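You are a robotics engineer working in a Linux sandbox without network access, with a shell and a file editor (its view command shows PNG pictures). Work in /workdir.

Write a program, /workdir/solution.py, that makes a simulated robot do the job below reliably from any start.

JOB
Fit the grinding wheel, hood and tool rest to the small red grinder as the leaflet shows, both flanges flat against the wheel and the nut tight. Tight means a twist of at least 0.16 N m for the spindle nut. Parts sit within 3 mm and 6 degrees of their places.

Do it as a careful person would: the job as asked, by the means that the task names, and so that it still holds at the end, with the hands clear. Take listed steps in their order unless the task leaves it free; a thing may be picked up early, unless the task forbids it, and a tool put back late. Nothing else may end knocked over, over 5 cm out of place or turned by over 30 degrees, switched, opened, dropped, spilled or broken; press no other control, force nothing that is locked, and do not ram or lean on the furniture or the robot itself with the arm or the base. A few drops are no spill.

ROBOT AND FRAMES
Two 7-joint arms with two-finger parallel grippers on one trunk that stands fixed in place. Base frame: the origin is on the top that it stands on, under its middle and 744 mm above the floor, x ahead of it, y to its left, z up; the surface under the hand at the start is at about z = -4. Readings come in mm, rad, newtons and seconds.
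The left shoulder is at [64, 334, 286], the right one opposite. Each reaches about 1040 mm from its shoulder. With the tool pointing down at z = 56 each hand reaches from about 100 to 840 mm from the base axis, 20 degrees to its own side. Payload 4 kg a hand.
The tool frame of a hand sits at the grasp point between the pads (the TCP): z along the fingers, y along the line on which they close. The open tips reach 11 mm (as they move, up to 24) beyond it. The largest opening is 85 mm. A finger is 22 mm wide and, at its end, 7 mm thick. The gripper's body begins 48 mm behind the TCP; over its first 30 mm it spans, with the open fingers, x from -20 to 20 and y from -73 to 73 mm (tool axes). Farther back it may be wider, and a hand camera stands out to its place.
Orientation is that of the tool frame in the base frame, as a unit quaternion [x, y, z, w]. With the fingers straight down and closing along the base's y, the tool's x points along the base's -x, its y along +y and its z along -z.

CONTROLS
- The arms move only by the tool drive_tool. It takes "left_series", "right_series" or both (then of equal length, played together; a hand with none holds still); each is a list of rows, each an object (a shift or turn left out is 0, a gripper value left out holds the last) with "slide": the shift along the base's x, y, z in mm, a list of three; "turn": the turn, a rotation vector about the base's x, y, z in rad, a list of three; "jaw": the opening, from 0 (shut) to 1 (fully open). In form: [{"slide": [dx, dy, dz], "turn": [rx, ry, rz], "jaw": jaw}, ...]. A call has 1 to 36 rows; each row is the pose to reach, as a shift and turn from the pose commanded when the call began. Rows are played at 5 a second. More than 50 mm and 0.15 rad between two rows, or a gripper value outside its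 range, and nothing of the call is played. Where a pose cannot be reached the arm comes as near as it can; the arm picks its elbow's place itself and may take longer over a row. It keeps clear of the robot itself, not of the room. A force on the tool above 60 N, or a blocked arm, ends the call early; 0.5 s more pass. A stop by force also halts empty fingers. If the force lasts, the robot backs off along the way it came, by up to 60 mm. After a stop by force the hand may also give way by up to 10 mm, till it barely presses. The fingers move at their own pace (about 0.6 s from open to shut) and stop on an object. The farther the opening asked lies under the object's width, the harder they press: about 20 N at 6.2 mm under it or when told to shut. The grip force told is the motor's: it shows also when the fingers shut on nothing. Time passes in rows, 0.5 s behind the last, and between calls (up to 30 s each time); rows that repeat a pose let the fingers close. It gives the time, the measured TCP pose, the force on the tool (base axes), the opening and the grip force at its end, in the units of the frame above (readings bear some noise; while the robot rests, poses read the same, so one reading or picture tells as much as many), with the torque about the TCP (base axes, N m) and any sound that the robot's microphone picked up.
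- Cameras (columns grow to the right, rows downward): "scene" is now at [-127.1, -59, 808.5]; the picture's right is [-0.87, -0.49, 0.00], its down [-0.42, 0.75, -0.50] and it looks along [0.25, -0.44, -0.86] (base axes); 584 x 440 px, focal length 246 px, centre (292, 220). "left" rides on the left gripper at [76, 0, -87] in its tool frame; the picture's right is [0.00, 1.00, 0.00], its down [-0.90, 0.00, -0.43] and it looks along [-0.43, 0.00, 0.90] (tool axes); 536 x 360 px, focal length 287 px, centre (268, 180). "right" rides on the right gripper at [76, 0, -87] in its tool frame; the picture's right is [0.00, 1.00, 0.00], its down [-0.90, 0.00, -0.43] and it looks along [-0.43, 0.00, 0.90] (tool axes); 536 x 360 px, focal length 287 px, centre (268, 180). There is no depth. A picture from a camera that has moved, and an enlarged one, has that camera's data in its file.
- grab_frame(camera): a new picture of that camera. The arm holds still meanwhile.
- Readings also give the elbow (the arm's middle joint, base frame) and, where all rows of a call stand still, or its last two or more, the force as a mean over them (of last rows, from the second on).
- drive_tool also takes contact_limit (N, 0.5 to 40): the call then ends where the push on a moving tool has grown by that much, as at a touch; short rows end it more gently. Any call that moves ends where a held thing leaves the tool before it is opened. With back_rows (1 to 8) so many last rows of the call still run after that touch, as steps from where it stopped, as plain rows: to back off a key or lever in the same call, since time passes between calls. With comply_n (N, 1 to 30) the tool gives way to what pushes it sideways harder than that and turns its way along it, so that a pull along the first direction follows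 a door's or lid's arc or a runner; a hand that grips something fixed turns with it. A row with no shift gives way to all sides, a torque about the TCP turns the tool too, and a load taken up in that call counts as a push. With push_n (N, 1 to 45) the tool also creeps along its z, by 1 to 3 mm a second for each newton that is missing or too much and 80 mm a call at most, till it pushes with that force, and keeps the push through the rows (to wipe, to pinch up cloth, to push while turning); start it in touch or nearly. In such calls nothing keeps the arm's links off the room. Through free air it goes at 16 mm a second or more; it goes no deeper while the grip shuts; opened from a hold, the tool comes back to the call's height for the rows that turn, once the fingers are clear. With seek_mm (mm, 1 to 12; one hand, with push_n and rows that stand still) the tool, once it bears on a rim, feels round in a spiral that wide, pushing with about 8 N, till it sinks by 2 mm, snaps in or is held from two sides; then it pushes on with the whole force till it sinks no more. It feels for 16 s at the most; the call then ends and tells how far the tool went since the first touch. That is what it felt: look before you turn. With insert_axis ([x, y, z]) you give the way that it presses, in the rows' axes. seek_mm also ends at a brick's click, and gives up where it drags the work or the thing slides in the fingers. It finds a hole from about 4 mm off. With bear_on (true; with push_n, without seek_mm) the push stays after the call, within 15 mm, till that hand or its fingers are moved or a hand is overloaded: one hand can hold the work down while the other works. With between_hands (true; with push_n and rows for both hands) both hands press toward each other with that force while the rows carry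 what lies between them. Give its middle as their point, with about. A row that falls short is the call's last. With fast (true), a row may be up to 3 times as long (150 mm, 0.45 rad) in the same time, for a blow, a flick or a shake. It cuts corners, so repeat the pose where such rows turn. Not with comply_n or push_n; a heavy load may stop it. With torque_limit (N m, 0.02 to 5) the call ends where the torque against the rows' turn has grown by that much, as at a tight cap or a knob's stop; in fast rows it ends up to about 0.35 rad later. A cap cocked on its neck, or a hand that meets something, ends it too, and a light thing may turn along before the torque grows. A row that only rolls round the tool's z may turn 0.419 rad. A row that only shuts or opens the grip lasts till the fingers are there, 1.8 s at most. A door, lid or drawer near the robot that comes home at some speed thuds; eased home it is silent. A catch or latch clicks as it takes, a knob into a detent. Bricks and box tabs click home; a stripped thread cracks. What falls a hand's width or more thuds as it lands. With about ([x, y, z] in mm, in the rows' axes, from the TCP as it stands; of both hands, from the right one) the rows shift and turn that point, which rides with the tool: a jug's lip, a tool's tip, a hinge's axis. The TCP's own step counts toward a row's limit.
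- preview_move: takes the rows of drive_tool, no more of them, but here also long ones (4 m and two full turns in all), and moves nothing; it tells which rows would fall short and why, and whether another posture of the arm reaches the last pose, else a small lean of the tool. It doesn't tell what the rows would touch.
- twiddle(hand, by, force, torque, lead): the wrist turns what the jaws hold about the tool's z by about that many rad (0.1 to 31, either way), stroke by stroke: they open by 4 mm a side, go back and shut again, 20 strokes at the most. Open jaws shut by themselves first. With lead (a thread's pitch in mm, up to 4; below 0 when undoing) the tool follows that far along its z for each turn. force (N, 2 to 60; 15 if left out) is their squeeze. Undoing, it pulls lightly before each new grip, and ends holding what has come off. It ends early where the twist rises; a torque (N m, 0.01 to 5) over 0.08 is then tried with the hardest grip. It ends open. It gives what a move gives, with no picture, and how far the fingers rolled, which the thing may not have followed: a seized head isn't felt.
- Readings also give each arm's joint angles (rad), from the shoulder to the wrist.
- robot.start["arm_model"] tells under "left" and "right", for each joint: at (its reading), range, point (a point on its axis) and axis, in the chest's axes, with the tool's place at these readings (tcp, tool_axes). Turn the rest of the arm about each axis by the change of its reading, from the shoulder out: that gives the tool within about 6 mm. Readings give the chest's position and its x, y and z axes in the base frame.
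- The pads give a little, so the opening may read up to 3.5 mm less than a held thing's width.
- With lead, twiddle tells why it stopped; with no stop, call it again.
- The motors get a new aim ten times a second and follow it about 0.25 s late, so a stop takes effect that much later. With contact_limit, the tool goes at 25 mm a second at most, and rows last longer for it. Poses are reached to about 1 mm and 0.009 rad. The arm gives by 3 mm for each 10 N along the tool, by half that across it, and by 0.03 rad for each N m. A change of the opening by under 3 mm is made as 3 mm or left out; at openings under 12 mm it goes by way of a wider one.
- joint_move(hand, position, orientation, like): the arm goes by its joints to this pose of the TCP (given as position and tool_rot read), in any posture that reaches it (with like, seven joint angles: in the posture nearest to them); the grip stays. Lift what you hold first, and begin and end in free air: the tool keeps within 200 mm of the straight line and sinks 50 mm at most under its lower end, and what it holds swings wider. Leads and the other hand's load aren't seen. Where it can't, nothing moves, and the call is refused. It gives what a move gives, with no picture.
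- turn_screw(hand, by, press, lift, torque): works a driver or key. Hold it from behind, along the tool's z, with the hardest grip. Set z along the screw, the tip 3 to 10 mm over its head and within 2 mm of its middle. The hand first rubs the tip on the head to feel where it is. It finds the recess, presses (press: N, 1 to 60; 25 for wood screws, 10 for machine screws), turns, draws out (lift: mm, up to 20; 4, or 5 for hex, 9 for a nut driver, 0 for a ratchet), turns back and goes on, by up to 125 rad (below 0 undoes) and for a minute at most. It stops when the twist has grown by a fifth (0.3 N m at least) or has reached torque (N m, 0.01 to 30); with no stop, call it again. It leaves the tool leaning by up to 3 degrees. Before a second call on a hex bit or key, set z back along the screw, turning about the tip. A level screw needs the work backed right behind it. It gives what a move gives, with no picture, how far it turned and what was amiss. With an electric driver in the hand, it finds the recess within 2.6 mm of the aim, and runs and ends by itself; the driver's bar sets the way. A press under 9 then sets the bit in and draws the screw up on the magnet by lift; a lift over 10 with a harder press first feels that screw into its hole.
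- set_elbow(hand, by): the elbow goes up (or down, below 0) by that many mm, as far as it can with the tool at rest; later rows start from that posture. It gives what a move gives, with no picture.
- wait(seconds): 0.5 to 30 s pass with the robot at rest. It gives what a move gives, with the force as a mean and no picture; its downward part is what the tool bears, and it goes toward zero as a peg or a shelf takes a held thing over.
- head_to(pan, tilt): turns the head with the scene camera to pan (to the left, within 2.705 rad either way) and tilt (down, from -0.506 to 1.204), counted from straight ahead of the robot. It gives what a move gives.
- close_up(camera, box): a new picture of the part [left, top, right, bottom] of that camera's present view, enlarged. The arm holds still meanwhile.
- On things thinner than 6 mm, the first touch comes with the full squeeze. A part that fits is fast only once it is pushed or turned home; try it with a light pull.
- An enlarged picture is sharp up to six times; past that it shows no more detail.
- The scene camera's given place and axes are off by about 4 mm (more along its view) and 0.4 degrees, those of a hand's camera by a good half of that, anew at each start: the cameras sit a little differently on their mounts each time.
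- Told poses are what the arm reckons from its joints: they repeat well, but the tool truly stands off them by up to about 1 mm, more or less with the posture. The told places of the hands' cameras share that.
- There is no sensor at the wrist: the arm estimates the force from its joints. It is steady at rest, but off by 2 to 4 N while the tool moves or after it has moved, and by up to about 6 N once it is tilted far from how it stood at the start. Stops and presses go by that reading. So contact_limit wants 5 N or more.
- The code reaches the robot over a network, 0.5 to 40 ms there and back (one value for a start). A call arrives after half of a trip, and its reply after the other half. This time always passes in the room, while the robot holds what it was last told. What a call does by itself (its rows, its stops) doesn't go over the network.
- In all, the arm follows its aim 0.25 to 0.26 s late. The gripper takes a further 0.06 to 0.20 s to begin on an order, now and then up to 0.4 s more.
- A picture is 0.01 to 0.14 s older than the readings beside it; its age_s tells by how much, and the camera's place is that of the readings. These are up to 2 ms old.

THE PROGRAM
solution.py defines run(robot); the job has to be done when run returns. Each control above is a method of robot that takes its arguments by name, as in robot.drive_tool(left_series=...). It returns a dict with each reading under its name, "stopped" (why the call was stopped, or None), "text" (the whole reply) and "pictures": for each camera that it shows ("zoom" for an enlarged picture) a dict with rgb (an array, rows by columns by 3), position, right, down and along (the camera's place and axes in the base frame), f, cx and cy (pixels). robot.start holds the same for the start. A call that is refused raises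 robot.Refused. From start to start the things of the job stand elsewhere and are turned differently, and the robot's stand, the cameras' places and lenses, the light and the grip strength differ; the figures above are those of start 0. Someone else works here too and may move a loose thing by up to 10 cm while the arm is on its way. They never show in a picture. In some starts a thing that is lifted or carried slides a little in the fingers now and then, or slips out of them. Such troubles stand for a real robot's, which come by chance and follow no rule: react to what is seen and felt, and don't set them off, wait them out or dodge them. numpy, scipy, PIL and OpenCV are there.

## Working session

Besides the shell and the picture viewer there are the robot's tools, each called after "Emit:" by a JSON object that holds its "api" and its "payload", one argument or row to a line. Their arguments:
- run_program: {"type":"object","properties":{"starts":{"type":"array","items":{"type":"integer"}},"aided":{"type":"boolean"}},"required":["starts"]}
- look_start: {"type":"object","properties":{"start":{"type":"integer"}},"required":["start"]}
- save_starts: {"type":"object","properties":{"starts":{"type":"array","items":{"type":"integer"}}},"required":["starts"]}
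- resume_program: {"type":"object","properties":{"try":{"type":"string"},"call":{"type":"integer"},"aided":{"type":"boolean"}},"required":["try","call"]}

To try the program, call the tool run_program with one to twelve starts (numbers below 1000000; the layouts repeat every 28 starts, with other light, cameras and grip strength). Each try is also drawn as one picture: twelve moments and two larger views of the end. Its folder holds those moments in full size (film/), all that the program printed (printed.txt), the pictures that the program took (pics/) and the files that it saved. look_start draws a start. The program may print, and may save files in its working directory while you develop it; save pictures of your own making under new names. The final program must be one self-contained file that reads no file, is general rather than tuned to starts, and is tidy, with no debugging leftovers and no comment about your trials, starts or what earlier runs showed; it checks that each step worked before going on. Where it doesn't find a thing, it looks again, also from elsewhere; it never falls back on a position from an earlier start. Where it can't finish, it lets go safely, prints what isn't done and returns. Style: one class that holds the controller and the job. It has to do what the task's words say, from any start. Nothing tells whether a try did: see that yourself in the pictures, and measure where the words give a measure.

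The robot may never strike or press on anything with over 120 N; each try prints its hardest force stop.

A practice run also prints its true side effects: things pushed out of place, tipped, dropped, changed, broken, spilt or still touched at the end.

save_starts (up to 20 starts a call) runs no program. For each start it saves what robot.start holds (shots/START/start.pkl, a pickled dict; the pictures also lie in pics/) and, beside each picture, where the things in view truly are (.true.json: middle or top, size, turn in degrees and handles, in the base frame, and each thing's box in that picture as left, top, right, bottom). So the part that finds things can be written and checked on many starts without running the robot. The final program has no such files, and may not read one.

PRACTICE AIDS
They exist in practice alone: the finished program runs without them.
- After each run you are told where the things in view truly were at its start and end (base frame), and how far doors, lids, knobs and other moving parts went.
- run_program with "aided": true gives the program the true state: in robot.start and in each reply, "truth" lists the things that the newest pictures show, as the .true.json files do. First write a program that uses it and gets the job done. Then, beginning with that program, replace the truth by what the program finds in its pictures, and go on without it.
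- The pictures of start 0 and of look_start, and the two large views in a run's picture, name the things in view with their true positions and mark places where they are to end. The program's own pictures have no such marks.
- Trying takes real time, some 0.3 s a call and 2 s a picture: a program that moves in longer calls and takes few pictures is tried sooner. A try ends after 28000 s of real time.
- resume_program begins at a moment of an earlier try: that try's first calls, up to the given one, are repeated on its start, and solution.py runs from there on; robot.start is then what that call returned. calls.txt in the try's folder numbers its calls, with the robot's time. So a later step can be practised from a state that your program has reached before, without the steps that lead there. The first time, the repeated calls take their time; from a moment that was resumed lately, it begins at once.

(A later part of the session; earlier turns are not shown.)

```bash
cd /workdir && cat mk.sh && wc -l src/*.py hook.py solution.py && ls runs | tail -5
```

```text
#!/bin/bash
cd /workdir; if [ "$1" = final ]; then cat src/[a-z]_*.py > solution.py; else cat src/[a-z]_*.py hook.py $1 > solution.py; fi; python -m py_compile solution.py && (python -m pyflakes solution.py 2>/dev/null | head; wc -l solution.py)
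    87 src/a_geom.py
   116 src/b_shape.py
   114 src/c_kit.py
   278 src/d_vision.py
   106 src/e_arm.py
   105 src/f_grasp.py
   814 src/g_job.py
   121 hook.py
  1741 solution.py
  3482 total
030_start23
030_start24
030_start25
030_start26
030_start27
```

```bash
cd /workdir && cat src/g_job.py | sed -n 1,420p
```

```text
# ---------------------------------------------------------------- the job

COARSE, FINE = (5, 3, 2, 1.2, 0.7, 0.4), (2, 1.3, 0.8, 0.5, 0.3, 0.15)
IMPOSSIBLE, GENTLE, TIGHT = 9, 14, 0.16
Held = collections.namedtuple("Held", "name pose width")


class Trouble(Exception):
    """A step did not work."""


class Lost(Trouble):
    """A thing is nowhere to be found."""


class Fitter:
    """Drives the robot, keeps track of where things are, and does the job."""

    def __init__(self, robot):
        self.robot, self.state = robot, robot.start
        self.hand, self.parked, self.held = HANDS[0], set(), None
        self.aim = {hand: self.tool(hand) for hand in HANDS}
        self.shoulder = {hand: np.array([*robot.start["arm_model"][hand]["point"][0][:2], 0])
                         + robot.start["chest position"] for hand in HANDS}
        self.home = {hand: polar(self.shoulder[hand], self.aim[hand], 0)[0] for hand in HANDS}
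        self.lens = {hand: inverse(self.aim[hand]) @ view_of(robot.start["pictures"][hand])["camera"]
                     for hand in HANDS}
        self.mount = {camera: np.eye(4) for camera in (*HANDS, "scene")}
        self.size, self.bench, self.racked = 1.0, -4.0, list(STACK)
        self.things = {"bench": (BENCH, shift(z=self.bench)), "trunk": (TRUNK, np.eye(4))}
        self.open_room, self.bare = np.zeros(len(COMPASS)), []
        for hand in HANDS:
            self.things[hand] = (COLUMN, shift(*self.shoulder[hand][:2]) @ turn(-np.pi / 2 * Y))
            self.note_open([self.shoulder[hand], self.aim[hand][:3, 3], -200 * X])

    # ------------------------------------------------------------ moving

    def call(self, control, **arguments):
        try:
            reply = getattr(self.robot, control)(**arguments)
        except self.robot.Refused as refusal:
            raise Trouble(f"{control} was refused: {refusal}") from refusal
        if "right_position" in reply:
            self.state = reply
        return reply

    def tool(self, hand=None):
        hand = hand or self.hand
        return pose_of(self.state[hand + "_position"], Rotation.from_quat(self.state[hand + "_tool_rot"]).as_matrix())

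    def reading(self, name):
        return np.array(self.state[f"{self.hand}_{name}"])

    def lag(self):
        """The shift and turn by which the tool stands off its aim."""
        return difference(self.aim[self.hand], self.tool())

    def play(self, poses, opening=None, **feeling):
        """Drives the working hand through the poses. Only a move that feels its way may end early."""
        jaw = {} if opening is None else {"jaw": float(min(opening / FULL_OPENING, 1))}
        for first in range(0, len(poses), 36):
            steps = [difference(self.aim[self.hand], pose) for pose in poses[first:first + 36]]
            rows = [{"slide": slide.tolist(), "turn": spin.tolist(), **jaw} for slide, spin in steps]
            stopped = self.call("drive_tool", **{self.hand + "_series": rows}, **feeling)["stopped"]
            self.aim[self.hand] = self.tool() if stopped else nudged(self.aim[self.hand], *steps[-1])
            if self.held and abs(self.reading("gripper_width") - self.held.width) > 1.5:
                self.held = self.held._replace(width=self.reading("gripper_width"))
                raise Trouble(f"the {self.held.name} has slipped")
            if stopped and not feeling:
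                raise Trouble(stopped)
            if stopped:
                return

    def move(self, goal, step=40, **options):
        """Drives the working hand to the goal in a straight line, by so many mm a row."""
        start = self.aim[self.hand]
        slide, spin = difference(start, goal)
        count = int(max(np.linalg.norm(slide), 290 * np.linalg.norm(spin)) / step) + 1
        self.play([nudged(start, slide * k / count, spin * k / count) for k in range(1, count + 1)], **options)

    def slide(self, way, **options):
        self.move(nudged(self.aim[self.hand], way), **options)

    def jaw(self, opening):
        self.play([self.aim[self.hand]], opening)

    def by_joints(self, goal, joints):
        stopped = self.call("joint_move", hand=self.hand, position=goal[:3, 3].tolist(),
                            orientation=Rotation.from_matrix(goal[:3, :3]).as_quat().tolist(),
                            like=(joints * JOINT_SIGNS[self.hand]).tolist())["stopped"]
        self.aim[self.hand] = self.tool() if stopped else goal
        if stopped:
            raise Trouble(stopped)

    def posture(self, course):
        """Joint angles for the first pose of a course, with the upper arm not rolled over."""
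        joints = strain(self.shoulder[self.hand], np.array([course]))[1][0]
        if abs(joints[2]) > np.pi / 2:
            joints[:3] = wrap(joints[0] + np.pi), -joints[1], wrap(joints[2] + np.pi)
        return joints

    def travel(self, course, opening=None):
        """Takes the working hand up, round its shoulder and down to the first pose of a course."""
        shoulder, goal, joints = self.shoulder[self.hand], course[0], self.posture(course)
        last_joint = self.reading("joint angles")[6] * JOINT_SIGNS[self.hand][6]
        ends = [(self.aim[self.hand], last_joint), (goal, joints[6])]

        def arc(level, hump, sag, count):
            start, end = (polar(shoulder, shift(z=max(level - pose[2, 3], 0)) @ pose, last) for pose, last in ends)
            values, bow = np.linspace(start, end, count), np.sin(np.linspace(0, np.pi, count))
            values[:, 1] *= 1 - sag * bow
            values[:, 2] += hump * bow
            return [from_polar(shoulder, row) for row in values]

        shapes = np.array(list(itertools.product(np.geomspace(55, 480, 14), (0, 130), (0, 0.25, -0.3))))
        arcs = np.array([arc(*shape, 14) for shape in shapes])
        crowding = self.crowding(arcs, hand_balls(self.held.width if self.held else FULL_OPENING) + (0, 0, 0, 6, 15))
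        if self.held:
            load = carry(self.held.pose, PARTS[self.held.name].model["edge"][::5, :3])
            crowding += self.crowding(shift(z=-12) @ arcs, np.column_stack([load, np.full((len(load), 2), 6)]))
        stretch = strain(shoulder, arcs.reshape(-1, 1, 4, 4))[0].reshape(len(arcs), -1)
        shape = shapes[np.argmin(crowding.max(1) + crowding.mean(1) + 0.3 * stretch.mean(1)
                                 + np.abs(shapes) @ (0.002, 0.002, 0.2))]
        step = GENTLE if self.held else 40
        strides = np.linalg.norm([difference(*pair) for pair in itertools.pairwise(arc(*shape, 21))], axis=2)
        poses = arc(*shape, int(20 * (strides * (1, 300)).max() / step) + 2)
        self.move(poses[0], step)
        self.play(poses[1:], opening)
        self.arrive(self.posture([poses[-1], *course]))
        self.move(goal, step)
        self.arrive(joints)

    def arrive(self, joints):
        """Finishes by the joints a move through free air that fell short."""
        slide, spin = self.lag()
        if np.linalg.norm(slide) > 2.2 or np.linalg.norm(spin) > 0.03:
            self.by_joints(self.aim[self.hand], joints)

    def park(self):
        """Folds the working arm up over its column, on the side where it began."""
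        base = shift(*self.shoulder[self.hand]) @ turn(self.home[self.hand] * Z)
        if self.parked or self.aim[self.hand][2, 3] < 300:
            self.travel([base @ shift(360, 0, 120) @ DOWN])
        self.by_joints(base @ shift(z=UPPER_ARM) @ turn(0.3 * Y) @ shift(z=FOREARM) @ turn(1.8 * Y)
                       @ shift(z=HAND) @ ABOUT_FACE, np.array([self.home[self.hand], 0, 0, 0.3, 0, 1.8, 0]))
        self.parked.add(self.hand)

    def use(self, hand):
        """Makes this hand the working one, with the other out of the way."""
        if hand != self.hand and self.hand not in self.parked:
            self.park()
        self.hand = hand
        if hand in self.parked:
            ready = shift(*self.shoulder[hand]) @ turn(self.home[hand] * Z) @ shift(360, 0, 120) @ DOWN
            try:
                self.by_joints(ready, self.posture([ready]))
            except Trouble:
                self.move(ready)
            self.parked.remove(hand)

    # ------------------------------------------------------------ keeping clear

    def note_open(self, points):
        """Widens the part of the room that is known to be free of walls."""
        self.open_room = np.maximum(self.open_room, (points @ COMPASS.T).max(0) + 110)

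    def room(self, points, enough=np.inf, skip=()):
        """How far points are from the nearest thing."""
        return functools.reduce(np.minimum, (gaps(*thing, points, enough)
                                             for name, thing in self.things.items() if name not in skip))

    def crowding(self, tools, balls, skip=()):
        """A cost for each tool pose, by how near the balls that it carries come to anything."""
        points = balls[:, :3] @ np.swapaxes(tools[..., :3, :3], -1, -2) + tools[..., None, :3, 3]
        radii, wanted = balls[:, 3:].T
        large = radii >= radii.max() / 2
        beyond = (points[..., large, :] @ COMPASS.T - self.open_room).max(-1) + radii[large]
        return (squeeze(self.room(points, radii + wanted, skip) - radii, wanted).max(-1)
                + (beyond.max(-1).clip(0) / 45) ** 2)

    def effort(self, courses, widths, skip=()):
        """The cost of each course for each hand, with the fingers at these openings."""
        courses = np.array(courses)
        balls = np.unique(np.vstack([hand_balls(width) for width in widths]), axis=0)
        crowding = self.crowding(courses, balls, skip).max(1)
        return np.array([strain(self.shoulder[hand], courses)[0] + crowding for hand in HANDS])

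    def choose(self, costs):
        """Takes up the hand with the cheapest option, and returns that option's number."""
        costs = costs + [[0.4 * (hand in self.parked)] for hand in HANDS]
        side, option = np.unravel_index(costs.argmin(), costs.shape)
        if costs[side, option] > IMPOSSIBLE:
            raise Trouble("neither hand gets there")
        self.use(HANDS[side])
        return option

    # ------------------------------------------------------------ looking

    def picture(self, camera=None, box=None):
        camera = camera or self.hand
        screens = [thing for name, thing in self.things.items() if name not in ("bench", "trunk")]
        if camera in HANDS:
            screens += [self.things["trunk"], (fingers(self.state[camera + "_gripper_width"]), self.tool(camera))]
        if box is None:
            picture = self.call("grab_frame", camera=camera)["pictures"][camera]
        else:
            picture = self.call("close_up", camera=camera, box=box)["pictures"]["zoom"]
        return dict(view_of(picture, self.mount[camera], screens), source=camera)

    def blank_view(self):
        """The working hand's camera as it stands now, for choosing a close-up without a new picture."""
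        return dict(view_of(self.robot.start["pictures"][self.hand]), source=self.hand,
                    camera=self.tool() @ self.lens[self.hand] @ self.mount[self.hand])

    def enlarge(self, view, points, margin):
        """A close-up, from where the view was taken, of these points and margin mm round them."""
        frame = np.array(view["rgb"].shape[1::-1])
        pixels = project(view, points)
        margin *= view["f"] / np.linalg.norm(np.mean(points, 0) - view["camera"][:3, 3])
        low, high = (pixels.min(0) - margin).clip(0, frame), (pixels.max(0) + margin).clip(0, frame)
        extent = frame * np.clip(((high - low) / frame).max(), 0.2, 1)
        corner = ((low + high - extent) / 2).clip(0, frame - extent)
        return self.picture(view["source"], [int(edge) for edge in (*corner, *(corner + extent))])

    def calibrate(self):
        """Finds how the working hand's camera sits on its mount, from where it sees the fingers."""
        shots = []
        for opening, box in ((30, [148, 160, 388, 320]), (FULL_OPENING, None)):
            self.jaw(opening)
            view = dict(self.picture(box=box), screens=())
            shots.append((view, fingers(float(self.reading("gripper_width"))), self.tool()))

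        def mount(values):
            return shift(*values[:3]) @ shift(z=110) @ turn(values[3:]) @ shift(z=-110)

        def attempt(guess):
            values, counts = fit(lambda trial: [(dict(view, camera=view["camera"] @ guess @ mount(trial)), *rest)
                                                for view, *rest in shots], (3, 3, 4, 0.002, 0.002, 0.004), (3, *FINE))
            return share(counts), guess @ mount(values)

        guesses = [shift(z=along) for along in (-4, 4)]
        self.mount[self.hand] = self.mount[self.hand] @ best_of(map(attempt, guesses))[1]

    def look_at(self, points, distance, earlier=(), lowest=0):
        """Brings a hand camera to where it sees the points, away from the earlier views if it can."""
        target = np.mean(points, 0)
        ways = [(0, 0)] + list(itertools.product((0.3, 0.6), np.arange(8) * np.pi / 4))
        cameras = np.array([shift(*target) @ turn(bearing * Z) @ turn(tilt * Y) @ shift(z=distance)
                            @ turn(spin * Z) @ DOWN @ turn(-0.08 * X)
                            for tilt, bearing in ways for spin in np.arange(12) * np.pi / 6])
        eyes, tools = cameras[:, :3, 3], cameras @ inverse(self.lens[self.hand])
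        unseen = np.repeat([np.any([hidden(model, carry(inverse(pose), points), carry(inverse(pose), eye))
                                    for model, pose in self.things.values()], 0).mean() for eye in eyes[::12]], 12)
        costs = self.effort(tools[:, None], [FULL_OPENING]) + 3 * unseen + 3 * (1 - unit(eyes - target)[:, 2])
        costs += 1 + tools[:, 2, 2] + ((lowest - tools[:, 2, 3]).clip(0) / 15) ** 2
        costs += [0.1 * np.linalg.norm(tools[:, :3, 0] - self.aim[hand][:3, 0], axis=1) for hand in HANDS]
        for view in earlier:
            costs += 2 * np.exp(8 * (unit(eyes - target) @ unit(view["camera"][:3, 3] - target) - 1))
        self.travel([tools[self.choose(costs)]], FULL_OPENING)
        view = self.picture()
        self.bare.append(bare_places(view, self.bench))
        return view

    def views_of(self, places, distance):
        """Yields views of the bench at these places, as far as a hand gets there."""
        views = []
        for place in places:
            centre = np.array([*place[:2], self.bench + 30])
            try:
                views.append(self.look_at(circle(centre, distance / 4), distance, views, self.bench + distance - 110))
            except Trouble:
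                continue
            yield views[-1], centre

    def members(self, name):
        if name == "rack":
            return [(RACK, ALONE)] + [(PARTS[part].model, in_rack(part)) for part in self.racked]
        return [({"grinder": GRINDER, "leaflet": LEAFLET}.get(name) or PARTS[name].model, ALONE)]

    def spot(self, name, view, centre, radius):
        """Searches a view for a thing that stands upright, and checks the likely places in close-ups.
        Returns the poses that hold, the best first."""
        lifts, degrees, slack = {
            "grinder": ([shift(z=SPINDLE_HEIGHT) @ shift(x=75)], range(0, 360, 5), 6),
            "leaflet": ([sized(0.94), ALONE, sized(1.06)], range(-150, -29, 4), 8),
            "rack": ([ALONE], range(0, 360, 4), 5)}[name]
        stances = [shift(z=self.bench) @ turn(np.radians(angle) * Z) @ sized(self.size) @ lift
                   for angle in degrees for lift in lifts]
        members, spread = self.members(name), (5, 5, 3 * (name == "leaflet"), 0, 0, 0.1, 0.03 * (name != "rack"))
        guesses, found = search(view, members, stances, self.bench, slack, centre, radius), []
        for score, pose in guesses:
            if score > max(0.25, 0.7 * guesses[0][0]):
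                pose = refine([view], members, pose, spread, (1.5 * slack, slack, *COARSE[1:4]))[1]
                zoom = self.enlarge(view, carry(pose, members[0][0]["edge"][:, :3]), 20)
                confirmed, pose = refine([zoom], members, pose, spread, COARSE[1:])
                if confirmed > 0.4 + 0.15 * (name == "leaflet"):
                    found.append((confirmed + 0.5 * score, pose))
        return [pose for _, pose in ranked(found)]

    def note(self, name, pose):
        """Records where a thing is, and with it the things that go with it."""
        model = self.members(name)[0][0]
        self.things[name] = (model, pose)
        self.note_open(carry(pose, model["edge"][:, :3]))
        if name == "rack":
            self.things.update({part: (PARTS[part].model, pose @ in_rack(part)) for part in self.racked})
        if name == "hood" and upright(pose) and pose[2, 3] < self.bench + 80:
            socket = carry(pose, (0, SOCKET_Y, -45))
            self.things["holder"] = (HOLDER, shift(*socket[:2], self.bench) @ turn(heading(pose) * Z)
                                     @ sized(self.size) @ shift(x=50))
        if name == "grinder":
            self.size = np.linalg.norm(pose[:3, 0])
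            self.bench = pose[2, 3] - SPINDLE_HEIGHT * self.size
            self.things["bench"] = (BENCH, shift(z=self.bench))

    def find(self, name, places):
        """Looks for the grinder or the rack round each of the places in turn."""
        for view, centre in self.views_of(places, 440):
            for pose in self.spot(name, view, centre, 330):
                return self.note(name, pose)
        raise Lost(f"the {name} is not to be found")

    def close_look(self, name, view, rough):
        """Fits a part in a close-up; it lies near the first of the rough poses, but any way round.
        Returns the best pose's resemblance, the close-up and the likely poses."""
        model, members = PARTS[name].model, self.members(name)
        middle, span = carry(rough[0], model["middle"]), np.linalg.norm(model["half"])
        zoom = dict(self.enlarge(view, [middle], 1.1 * span + 15), screens=())
        poses = []
        for tumbled in (False, True):
            stances = [shift(z=middle[2]) @ turn(angle * Z) @ attitude @ sized(self.size) @ shift(*-model["middle"])
                       for attitude in attitudes(name, tumbled) for angle in np.arange(16) * np.pi / 8]
            found = search(zoom, members, stances, middle[2], span / 12, middle, 0.4 * span + 8, keep=8)
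            poses += [refine([zoom], members, guess, (5, 5, 10, 0.2 * tumbled, 0.2 * tumbled, 0.2, 0),
                             np.geomspace(span / 12, 0.25, 7))[1] for guess in rough[:3] + [pose for _, pose in found]]
        poses = [pose for _, pose in distinct(((evidence(support(zoom, model, pose)), pose) for pose in poses), 6)]
        return resemblance(zoom, model, poses[0]), zoom, poses

    def second_look(self, name, zoom, poses):
        """Checks the poses from a close-up from another side. Returns the best one's resemblance, and it."""
        model = PARTS[name].model
        view = self.look_at(carry(poses[0], model["edge"][::7, :3]), 200 + np.linalg.norm(model["half"]), [zoom])
        _, other, more = self.close_look(name, view, poses)
        both, eyes = [zoom, other], np.array([zoom["camera"][:3, 3], other["camera"][:3, 3]])
        rays = np.array([carry(pose, model["middle"]) for pose in (poses[0], more[0])]) - eyes
        crossing = eyes[0] + rays[0] * np.linalg.lstsq(rays.T, eyes[1] - eyes[0], rcond=None)[0][0]
        moved = [nudged(pose, crossing - carry(pose, model["middle"])) for pose in poses + more]
        best = best_of(triangulate(both, model, pose) for pose in poses[:2] + more[:2] + moved)
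        if name == "tool rest" and upright(best[2]):  # it cannot stand with a slight lean
            best = triangulate(both, model, shift(*best[2][:3, 3]) @ turn(heading(best[2]) * Z) @ sized(self.size), 1e-7)
        return best[1:]

    def locate(self, name, places, likely=()):
        """Looks for a part round each of the places in turn, and measures it from two sides."""
        model, members = PARTS[name].model, self.members(name)
        span = np.linalg.norm(model["half"])
        distance, tried = min(12 * span + 30, 440), np.zeros((0, 3))
        stances = [shift(z=self.bench + 5) @ turn(angle * Z) @ sized(self.size) @ standing(model, attitude)
                   for attitude in attitudes(name) for angle in np.arange(0, 2 * np.pi, 2 / np.sqrt(span))]
        for view, centre in self.views_of(places, distance):
            found = search(view, members, stances, self.bench, 0.43 * np.sqrt(span), centre, 0.75 * distance, 60)
            guesses, looks = [*likely, *(pose for score, pose in found if score > 0.65 * found[0][0])], []
            while guesses and len(looks) < 6:
                middles = np.array([carry(pose, model["middle"]) for pose in guesses])
                near = np.linalg.norm(middles - middles[0], axis=1) < 0.6 * span
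                if (np.linalg.norm(tried - middles[0], axis=1) < 0.6 * span).sum() < 3:
                    looks.append(self.close_look(name, view, list(itertools.compress(guesses, near))))
                    tried = np.vstack([tried, middles[0]])
                guesses = list(itertools.compress(guesses, ~near))
            for confirmed, zoom, poses in ranked(looks)[:3]:
                with contextlib.suppress(Trouble):
                    if confirmed > 0.55:
                        confirmed, pose = self.second_look(name, zoom, poses)
                        if confirmed > 0.63:
                            return self.note(name, pose)
        raise Lost(f"the {name} is not to be found")

    def find_leaflets(self):
        pan = self.state["head pan, tilt"][0]
        for swing in (0.7, 0):
            self.call("head_to", pan=0.7 * pan + swing, tilt=0.75)
            view = self.picture("scene")
            for pose in self.spot("leaflet", view, on_level(view, view["centre"], 150), 520):
                if all(np.linalg.norm(pose[:3, 3] - other[:3, 3]) > 300
                       for name, (_, other) in self.things.items() if "leaflet" in name):
                    self.things[f"leaflet {len(self.things)}"] = (dict(LEAFLET), pose)
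                    self.note_open(carry(pose, [(-130, 0, 0), (130, 0, 0)]))

    def measure_grinder(self):
        """Measures the grinder's place and the kit's size from three sides, and its height by touch."""
        views = []
        for _ in range(3):
            pose = self.things["grinder"][1]
            views.append(self.look_at(carry(pose, WORKPLACE), 250, views[::2]))
            views.append(self.enlarge(views[-1], carry(pose, [(-30, 0, 0), (SPINDLE_END, 0, 0)]), 30))
            confirmed, pose = refine(views, [(GRINDER, ALONE)], pose, (3, 3, 2, 0, 0, 0.03, 0.02), (3, *FINE))
            self.note("grinder", pose)
        if confirmed < 0.35:
            raise Trouble("the grinder does not look as it should")
        pose = nudged(pose, self.feel_spindle() * Z)
        self.note("grinder", refine(views, [(GRINDER, ALONE)], pose, (3, 3, 0, 0, 0, 0.03, 0.02), FINE)[1])

    def feel_spindle(self):
        """Touches the spindle with shut fingers, and tells how much higher it is than it seemed."""
        top = self.at_grinder(40, 0, SPINDLE_RADIUS)
        tools = [top @ turn(angle * Z) @ DOWN @ shift(z=-tip_reach(0)) for angle in np.arange(8) * np.pi / 4]
        courses = [tool @ APPROACH[1:] for tool in tools]
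        above, touching = course = courses[self.choose(self.effort(shift(z=5) @ courses, [0]))]
        self.travel(course, 0)
        self.move(nudged(touching, 7 * Z))
        self.slide(-18 * Z, step=2, contact_limit=6)
        rise = self.tool()[2, 3] - touching[2, 3]
        self.move(above)
        if abs(rise) > 6:
            raise Trouble("the spindle is not where it seemed to be")
        return rise

    def at_grinder(self, x=0.0, y=0.0, z=0.0):
        """The pose of a place on the grinder that is given at the kit's nominal size."""
        return rigid(self.things["grinder"][1] @ shift(x, y, z))
```

```bash
cd /workdir && cat src/g_job.py | sed -n 420,814p
```

```text
        return rigid(self.things["grinder"][1] @ shift(x, y, z))

    def round_grinder(self, side):
        """Places to look at, first those on this side along the spindle."""
        return [self.at_grinder(side * x - 40, y)[:3, 3]
                for x, y in ((310, 20), (310, 20), (-310, 20), (560, 0), (0, 200), (0, -200), (-560, 0), (310, 20))]

    def survey(self):
        """Folds the arms out of the way and finds the things of the job."""
        head = view_of(self.robot.start["pictures"]["scene"])
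        gaze = on_level(head, head["centre"], self.bench)
        for self.hand in HANDS:
            self.calibrate()
            self.parked.clear()
            self.park()
        self.parked.update(HANDS)
        self.find_leaflets()
        self.find("grinder", [gaze, gaze] + [(300, y) for y in (0, -400, 400, -650, 650)])
        self.measure_grinder()
        self.locate("hood", self.round_grinder(-1))
        self.locate("tool rest", [self.things["hood"][1][:3, 3], *self.round_grinder(-1)])
        self.find("rack", self.round_grinder(1))

    # ------------------------------------------------------------ planning

    def way_in(self, name):
        """A part's seat, the direction from which it comes, and how far out it meets its spindle or socket."""
        part = PARTS[name]
        seat = self.at_grinder(*part.seat)
        if name not in STACK:
            return seat, Z, PEG_DEPTH * self.size
        return seat, seat[:3, 0], (SPINDLE_END - part.faces[0] - part.seat[0]) * self.size

    def round_spindle(self, angle):
        return self.at_grinder() @ turn(angle * X) @ inverse(self.at_grinder())

    def on_spindle(self, pose):
        x, y, z = carry(inverse(self.things["grinder"][1]), pose[:3, 3])
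        return x < SPINDLE_END + 1 and np.hypot(y, z) < 8

    def stages(self, name):
        """How a part is moved off its seat where its way in begins, and where it ends."""
        _, way, gate = self.way_in(name)
        start = shift(*(gate + (14 if name in STACK else 25)) * way)
        if name != "nut":
            return np.array([start, ALONE])
        end = shift(*(THREAD_START - PARTS[name].seat[0]) * self.size * way)
        return np.array([start, end, self.round_spindle(-0.6) @ end])

    def ease(self, name, poses, ways, before=ALONE[None], after=ALONE[None], useful=True):
        """The cost of a course of the tool, by hand, by pose of the part and by grasp."""
        courses = before @ poses[:, None, None] @ np.array([way.tool for way in ways])[:, None] @ after
        slant, widths = 1 + courses[..., 2, 2], np.array([way.width for way in ways])
        costs = np.full((len(HANDS), len(poses), len(ways)), np.inf)
        for width in set(widths):
            some = (slant.max(-1) < 0.75) & (widths == width) & useful
            if some.any():
                costs[:, some] = self.effort(courses[some], (width, width + PLAY), [name])
        return np.where(costs < IMPOSSIBLE, costs + 3 * slant.mean(-1), np.inf)

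    def resting_poses(self, name, near):
        """Poses in which a part can be left on bare places of the bench."""
        model, bare = PARTS[name].model, np.vstack(self.bare)
        places = bare[:, :3] * (1, 1, 0) + self.bench * Z
        free = np.minimum(bare[:, 3], self.room(places + 10 * Z, skip=("bench", name)))
        costs = (squeeze(free - 0.7 * model["half"].max(), 80) + np.linalg.norm(places - near, axis=1) / 600
                 + np.linalg.norm(places - self.at_grinder()[:3, 3], axis=1) / 600)
        if not len(places):
            raise Trouble("the bench has no bare place")
        poses = []
        for _ in range(5):
            place = places[costs.argmin()]
            costs = costs + 2 * (np.linalg.norm(places - place, axis=1) < 100)
            poses += [shift(*place) @ turn(angle * Z) @ rigid(sized(self.size) @ standing(model, attitude))
                      for attitude in attitudes(name)[:{"hood": 3, "tool rest": 5}.get(name, 1)]
                      for angle in np.arange(8) * np.pi / 4]
        return np.array(poses)

    def plan(self, name):
        """The easiest way to take a part to its seat, or else to a pose from which it can get there."""
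        ways, starts = grasps(name, self.size), likenesses(name, self.things[name][1])
        goals = np.array([self.way_in(name)[0] @ turn(roll * X) for roll in (ROLLS if name in STACK else [0])])
        own = np.add.outer([0.4 * (hand in self.parked) for hand in HANDS], [way.cost for way in ways])[:, None]
        take = self.ease(name, starts, ways, after=APPROACH) + own
        put = self.ease(name, goals, ways, before=self.stages(name))
        costs = take.min(1, keepdims=True) + put
        final = np.isfinite(costs).any()
        if not final:
            goals = self.resting_poses(name, starts[0, :3, 3])
            onward = put.min(1, keepdims=True) + own
            between = self.ease(name, goals, ways, after=APPROACH[::2],
                                useful=np.isfinite(take).any((0, 1)) | (onward < onward.min() + 2).any((0, 1)))
            remaining = (between + onward).min((0, 2)).clip(None, IMPOSSIBLE)
            costs = take.min(1, keepdims=True) + between + remaining[:, None]
        side, goal, way = np.unravel_index(costs.argmin(), costs.shape)
        if np.isinf(costs.min()):
            raise Trouble(f"neither hand can take the {name} to its place")
        return Plan(HANDS[side], ways[way], starts[take[side, :, way].argmin()], goals[goal], final)

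    # ------------------------------------------------------------ taking and leaving a part

    def sight(self, name, pose, spread, axes=np.eye(3)):
        """Looks closely at a part that should be near this pose, and returns its pose."""
        model, pose = PARTS[name].model, rigid(pose) @ sized(self.size)
        zoom = self.enlarge(self.blank_view(), carry(pose, model["edge"][:, :3]), 14)
        confirmed, pose = best_of(refine([zoom], [(model, ALONE)], pose, spread, blurs, axes)
                                  for blurs in ((3, *FINE), FINE[2:]))
        if confirmed < 0.4:
            raise Trouble(f"the {name} is not where it should be")
        self.things[name] = (model, pose)
        return pose

    def take(self, name, plan):
        """Goes to a part, looks at it on the way down, grips it and lifts it clear."""
        self.use(plan.hand)
        pose, grasp = plan.start, plan.grasp
        self.travel(pose @ grasp.tool @ APPROACH, FULL_OPENING)
        spread = (3, 3, 0, 0, 0, 0.04, 0.004) if name in self.racked else (2, 2, 0.2, 0.005, 0.005, 0.04, 0)
        for _ in range(2):
            pose = self.sight(name, pose, spread)
            self.move(rigid(pose) @ grasp.tool @ APPROACH[1], opening=grasp.width + PLAY)
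        goal = rigid(pose) @ grasp.tool
        self.move(goal, contact_limit=8)
        if np.linalg.norm(difference(self.tool(), goal)[0]) > 2.5:
            raise Trouble(f"the fingers do not get round the {name}")
        self.jaw(0)
        width = self.reading("gripper_width")
        if abs(width - grasp.width) > min(4, 0.7 * grasp.width):
            raise Trouble(f"the fingers missed the {name}")
        held = inverse(self.tool()) @ pose
        self.held = Held(name, shift(y=inverse(grasp.tool)[1, 3] - held[1, 3]) @ held, width)
        self.forget(name)
        if self.on_spindle(pose) and name in STACK:
            self.slide(difference(pose, self.stages(name)[0] @ self.way_in(name)[0])[0], step=4)
        else:
            self.slide(32 * (unit(pose[:3, 2]) if name == "hood" and upright(pose) else Z), step=8)

    def forget(self, name):
        """Strikes a part off the map, and returns its last pose."""
        self.racked = [part for part in self.racked if part != name]
        return self.things.pop(name)[1]

    def set_down(self, goal):
        """Brings the held part to a pose on the bench."""
        tool = goal @ inverse(rigid(self.held.pose))
        self.travel([shift(z=30) @ tool, tool])
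        self.move(shift(z=-1.5) @ tool, step=2, contact_limit=7)

    def let_go(self):
        """Opens the fingers a little and draws the hand back along them."""
        if self.held:
            self.things[self.held.name] = (PARTS[self.held.name].model, self.tool() @ self.held.pose)
            self.held = None
        self.move(self.tool())
        self.jaw(self.reading("gripper_width") + PLAY)
        self.move(self.aim[self.hand] @ APPROACH[1], step=10)

    def free_hand(self):
        """Leaves what the hand still holds where it cannot fall, and draws the hand back."""
        for _ in range(3):
            try:
                if self.held and self.reading("gripper_width") > 1 and not (
                        self.held.name in STACK and self.on_spindle(self.tool() @ self.held.pose)):
                    name, pose, width = self.held
                    goals = self.resting_poses(name, self.tool()[:3, 3])
                    costs = self.ease(name, goals, [Grasp(inverse(rigid(pose)), float(width), 0)], after=APPROACH)
                    self.set_down(goals[costs[HANDS.index(self.hand)].argmin()])
                return self.let_go()
            except Trouble as trouble:
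                print(trouble)

    # ------------------------------------------------------------ fitting a part

    def measure_held(self):
        """Measures, in the same pictures, how the part has slid or swung in the fingers and where the grinder is."""
        name, tool = self.held.name, self.tool()
        model, guess = PARTS[name].model, tool @ self.held.pose
        wide = self.picture()
        views = [wide, self.enlarge(wide, carry(guess, model["edge"][:, :3]), 20)]
        pads = tool @ shift(z=tip_reach(self.held.width) - 7) @ turn(np.arctan2(-tool[2, 0], -tool[2, 2]) * Y)
        members = [(model, inverse(pads) @ guess)]

        def slipped(slip, swing, give):
            spread = (0.04 + abs(swing), 0.3, 0.03 + 2 * give, 0.007, 0.0005 + 0.05 * give, 0.003, 0.005)
            confirmed, moved = refine(views[1:], members, pads @ shift(z=slip) @ turn(swing * Y), spread, FINE, pads[:3, :3])
            placed = rigid(moved) @ members[0][1]
            return confirmed + resemblance(views[1], model, placed) - give * (0.15 + 0.003 * slip + 0.1 * abs(swing)), placed

        swings = [0] if name in STACK else (0, -0.12, 0.12)
        best = best_of([slipped(0, 0, 0)] + [slipped(slip, swing, 1) for slip in range(0, 28, 4) for swing in swings])
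        if best[0] < 1.2:
            best = best_of([best] + [slipped(slip, swing, 1) for slip in (0, 6, 12) for swing in np.linspace(-1.5, 1.5, 16)])
        confirmed, pose = best
        if confirmed < 0.6:
            raise Trouble(f"the {name} does not show in the fingers")
        self.held = self.held._replace(pose=inverse(tool) @ pose)
        if np.linalg.norm(difference(guess, pose)[1]) > 0.3:
            raise Trouble(f"the {name} has swung round in the fingers")
        for view in views:
            view["screens"].append((model, pose))
        self.remeasure_grinder(views)

    def remeasure_grinder(self, views):
        confirmed, pose = refine(views, [(GRINDER, ALONE)], self.things["grinder"][1],
                                 (0.5, 0.5, 0, 0, 0, 0.001, 0), FINE)
        if confirmed > 0.3:
            self.things["grinder"] = (GRINDER, pose)

    def push_home(self, home, way, margin, guided=np.inf):
        """Pushes the held part on, and lets the hand feel round where it catches within the guided stretch.
        Tells whether it got within margin of home."""
        def short():
            return difference(home, self.tool())[0] @ way

        for _ in range(5):
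            self.slide((margin - 3 - short()) * way, step=2, contact_limit=9)
            self.move(nudged(self.tool(), -5 * way), step=2)
            if short() > margin and self.lag()[0] @ way > 2.2:
                if short() > guided:
                    break
                self.play([self.tool()] * 5, push_n=10, seek_mm=5, insert_axis=(-way).tolist())
            if short() < margin:
                return short() > -8
        return False

    def ease_on_wheel(self, home, way):
        """The wheel would tip in the fingers under a push, so it is tried lightly on the bush, place by place."""
        meeting = PARTS["wheel"].width * self.size
        for across, up, _ in (0 * Z, *circle(0, 1.6)[1::3], *circle(0, 3)[::2]):
            end = nudged(home, across * np.cross(way, Z) + up * Z)
            self.move(nudged(end, (meeting + 3) * way), step=3)
            self.move(nudged(end, (meeting - 6) * way), step=2)
            if self.lag()[0] @ way < 2.4:
                self.move(nudged(self.tool(), difference(self.tool(), home)[0] @ way * way - way), step=2)
                return True
        return False

    def start_thread(self, way):
        """Turns the nut onto the thread, and tells by a light pull whether it has taken."""
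        self.slide(-3.5 * way, step=2)
        self.play([self.round_spindle(-0.12 * k) @ self.aim[self.hand] for k in range(1, 6)])
        self.move(nudged(self.tool(), 5 * way), step=2)
        return self.lag()[0] @ way < -2.5

    def insert(self, name, goal):
        """Brings the held part to its seat."""
        rolled = inverse(self.way_in(name)[0]) @ goal
        self.travel(self.stages(name) @ goal @ inverse(rigid(self.held.pose)))
        for aside in (0, 0, 0) if name in STACK else (0, *circle(0, 3.5)[1::3], *circle(0, 7)[::2]):
            self.measure_held()
            seat, way, gate = self.way_in(name)
            home = nudged(seat, aside) @ rolled @ inverse(rigid(self.held.pose))
            self.move(nudged(home, (gate + 4) * way), GENTLE)
            if name == "wheel":
                done = self.ease_on_wheel(home, way)
            elif name == "nut":
                done = self.push_home(home, way, gate - 4.5) and self.start_thread(way)
            else:
                done = self.push_home(home, way, 3, np.inf if name in STACK else gate / 2)
            if done:
                return
            self.slide((gate + 10 - difference(home, self.tool())[0] @ way) * way, step=4)
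        raise Trouble(f"the {name} does not go to its seat")

    def off_seat(self, name):
        """How far, in mm and rad, a part that is in view stands from its seat."""
        seat, way, _ = self.way_in(name)
        if name in STACK:
            guess = nudged(seat, difference(seat, self.things[name][1])[0] @ way * way)
            spread = (1, 0.2, 0.1, 0, 0.01, 0.01, 0)
        else:
            guess, spread = seat, (0.3, 0.5, 0.5, 0.01, 0.002, 0.01, 0) if name == "hood" else (1, 1, 0, 0, 0, 0.02, 0)
        middle = shift(*self.size * PARTS[name].model["middle"])
        pose = rigid(self.sight(name, guess, spread, seat[:3, :3]))
        return np.linalg.norm(difference(seat @ middle, pose @ middle), axis=1)

    # ------------------------------------------------------------ tightening the nut

    def twist(self):
        """The torque on the tool about the spindle, in N m."""
        spindle = self.at_grinder()
        lever = (self.tool()[:3, 3] - spindle[:3, 3]) / 1000
        return spindle[:3, 0] @ (self.reading("torque") + np.cross(lever, self.reading("contact_force")))

    def reach_nut(self):
        """Puts the open fingers round the nut, and returns the poses of a stroke that turns it."""
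        seat, width = self.way_in("nut")[0], PARTS["nut"].width * self.size
        options = [(shift(x=out) @ turn(lean * Y) @ side @ DOWN @ shift(z=over - tip_reach(width)),
                    np.linspace(middle + sweep / 2, middle - sweep / 2, int(sweep / 0.14) + 2),
                    out / 10 + 2 * lean ** 2 + 0.5 * (side is ABOUT_FACE) - sweep + middle ** 2 - over / 20)
                   for out, over in ((4, 8), (8, 8)) for lean in (0, 0.2, 0.4) for side in (ALONE, ABOUT_FACE)
                   for sweep in (1.2, 0.8, 0.5) for middle in (0, -0.3, 0.3, -0.6, 0.6)]
        courses = [[*(seat @ turn(rolls[0] * X) @ tool @ APPROACH[1:]),
                    *(seat @ turn(roll * X) @ tool for roll in (rolls.mean(), rolls[-1]))] for tool, rolls, _ in options]
        choice = self.choose(self.effort(courses, (width, width + PLAY), ["nut"]) + [cost for *_, cost in options])
        tool, rolls, _ = options[choice]
        self.travel(courses[choice], FULL_OPENING)
        self.remeasure_grinder([self.picture()])
        stroke = [self.way_in("nut")[0] @ turn(roll * X) @ tool for roll in rolls]
        self.move(stroke[0], GENTLE, opening=width + PLAY)
        return stroke

    def turn_nut(self, stroke, push):
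        """Grips, turns, opens and goes back. Returns the twist that the grip bore at the stroke's end."""
        self.jaw(0)
        self.play([nudged(pose, -push * self.way_in("nut")[1]) for pose in stroke[1:]])
        loaded = self.twist()
        self.jaw(PARTS["nut"].width * self.size + PLAY)
        twist = loaded - self.twist()
        self.play(stroke[-2::-1])
        return twist

    def tighten(self):
        """Turns the nut down till it is seen to go no farther, and the twist is over what is asked."""
        stroke = self.reach_nut()
        gap, stalled = self.off_seat("nut")[0], []
        while len(stalled) < 5:
            rows, twists = 0, []
            while rows < 22:
                part = stroke[:4 + len(twists)] if gap < 3 and (stalled or max(twists, default=0) > 0.25) else stroke
                twists.append(self.turn_nut(part, 1 if gap < 6 else 3))
                rows += len(part) - 1
            before = self.things["nut"][1]
            gap = self.off_seat("nut")[0]
            advance = difference(self.things["nut"][1], before)[0] @ self.way_in("nut")[1]
            stalled = [] if advance > 0.35 else [*stalled, twists]
            if len(stalled) > 1 and gap < 3 and np.percentile(np.hstack(stalled), 67) > 1.25 * TIGHT:
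                return self.move(self.aim[self.hand] @ APPROACH[1], step=10)
        raise Trouble("the nut does not come tight")

    # ------------------------------------------------------------ the whole job

    def recover(self, name):
        """Empties the hand and looks for a part afresh, outward from where it last was."""
        self.free_hand()
        if self.held:
            raise Trouble(f"the {name} cannot be put down")
        last = self.forget(name)
        middle = carry(last, PARTS[name].model["middle"])
        try:
            self.locate(name, [middle, middle, *circle(middle, 170)[::4], *circle(middle, 360)[::2], middle], [last])
        finally:
            self.things.setdefault(name, (PARTS[name].model, last))

    def advance(self, name):
        """Takes a part one step toward its seat. Tells whether it is fitted then."""
        if name != "nut" or not self.on_spindle(self.things[name][1]):
            plan = self.plan(name)
            self.take(name, plan)
            if not plan.final:
                self.set_down(plan.goal)
                self.let_go()
                return False
            self.insert(name, plan.goal)
            self.let_go()
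        if name == "nut":
            self.tighten()
        self.jaw(FULL_OPENING)
        distance, angle = self.off_seat(name)
        if distance > (11 if name in STACK[:-2] else 4.5) or angle > 0.105:
            raise Trouble(f"the {name} is off its seat")
        self.note(name, self.way_in(name)[0] @ sized(self.size))  # the next ring pushes this one right home
        return True

    def fit_part(self, name):
        amiss = False
        for _ in range(9):
            try:
                if amiss:
                    self.recover(name)
                amiss = False
                if self.advance(name):
                    return
            except Lost:
                raise
            except Trouble as trouble:
                print(trouble)
                amiss = True
        raise Trouble(f"the {name} cannot be fitted")

    def work(self):
        left = list(PARTS)
        try:
            self.survey()
            while left:
                self.fit_part(left[0])
                left.pop(0)
            self.look_at(carry(self.things["grinder"][1], WORKPLACE), 300)
        except Trouble as trouble:
            print(f"{trouble}; not fitted: {', '.join(left) or 'nothing'}")
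            self.free_hand()


def run(robot):
    Fitter(robot).work()
```

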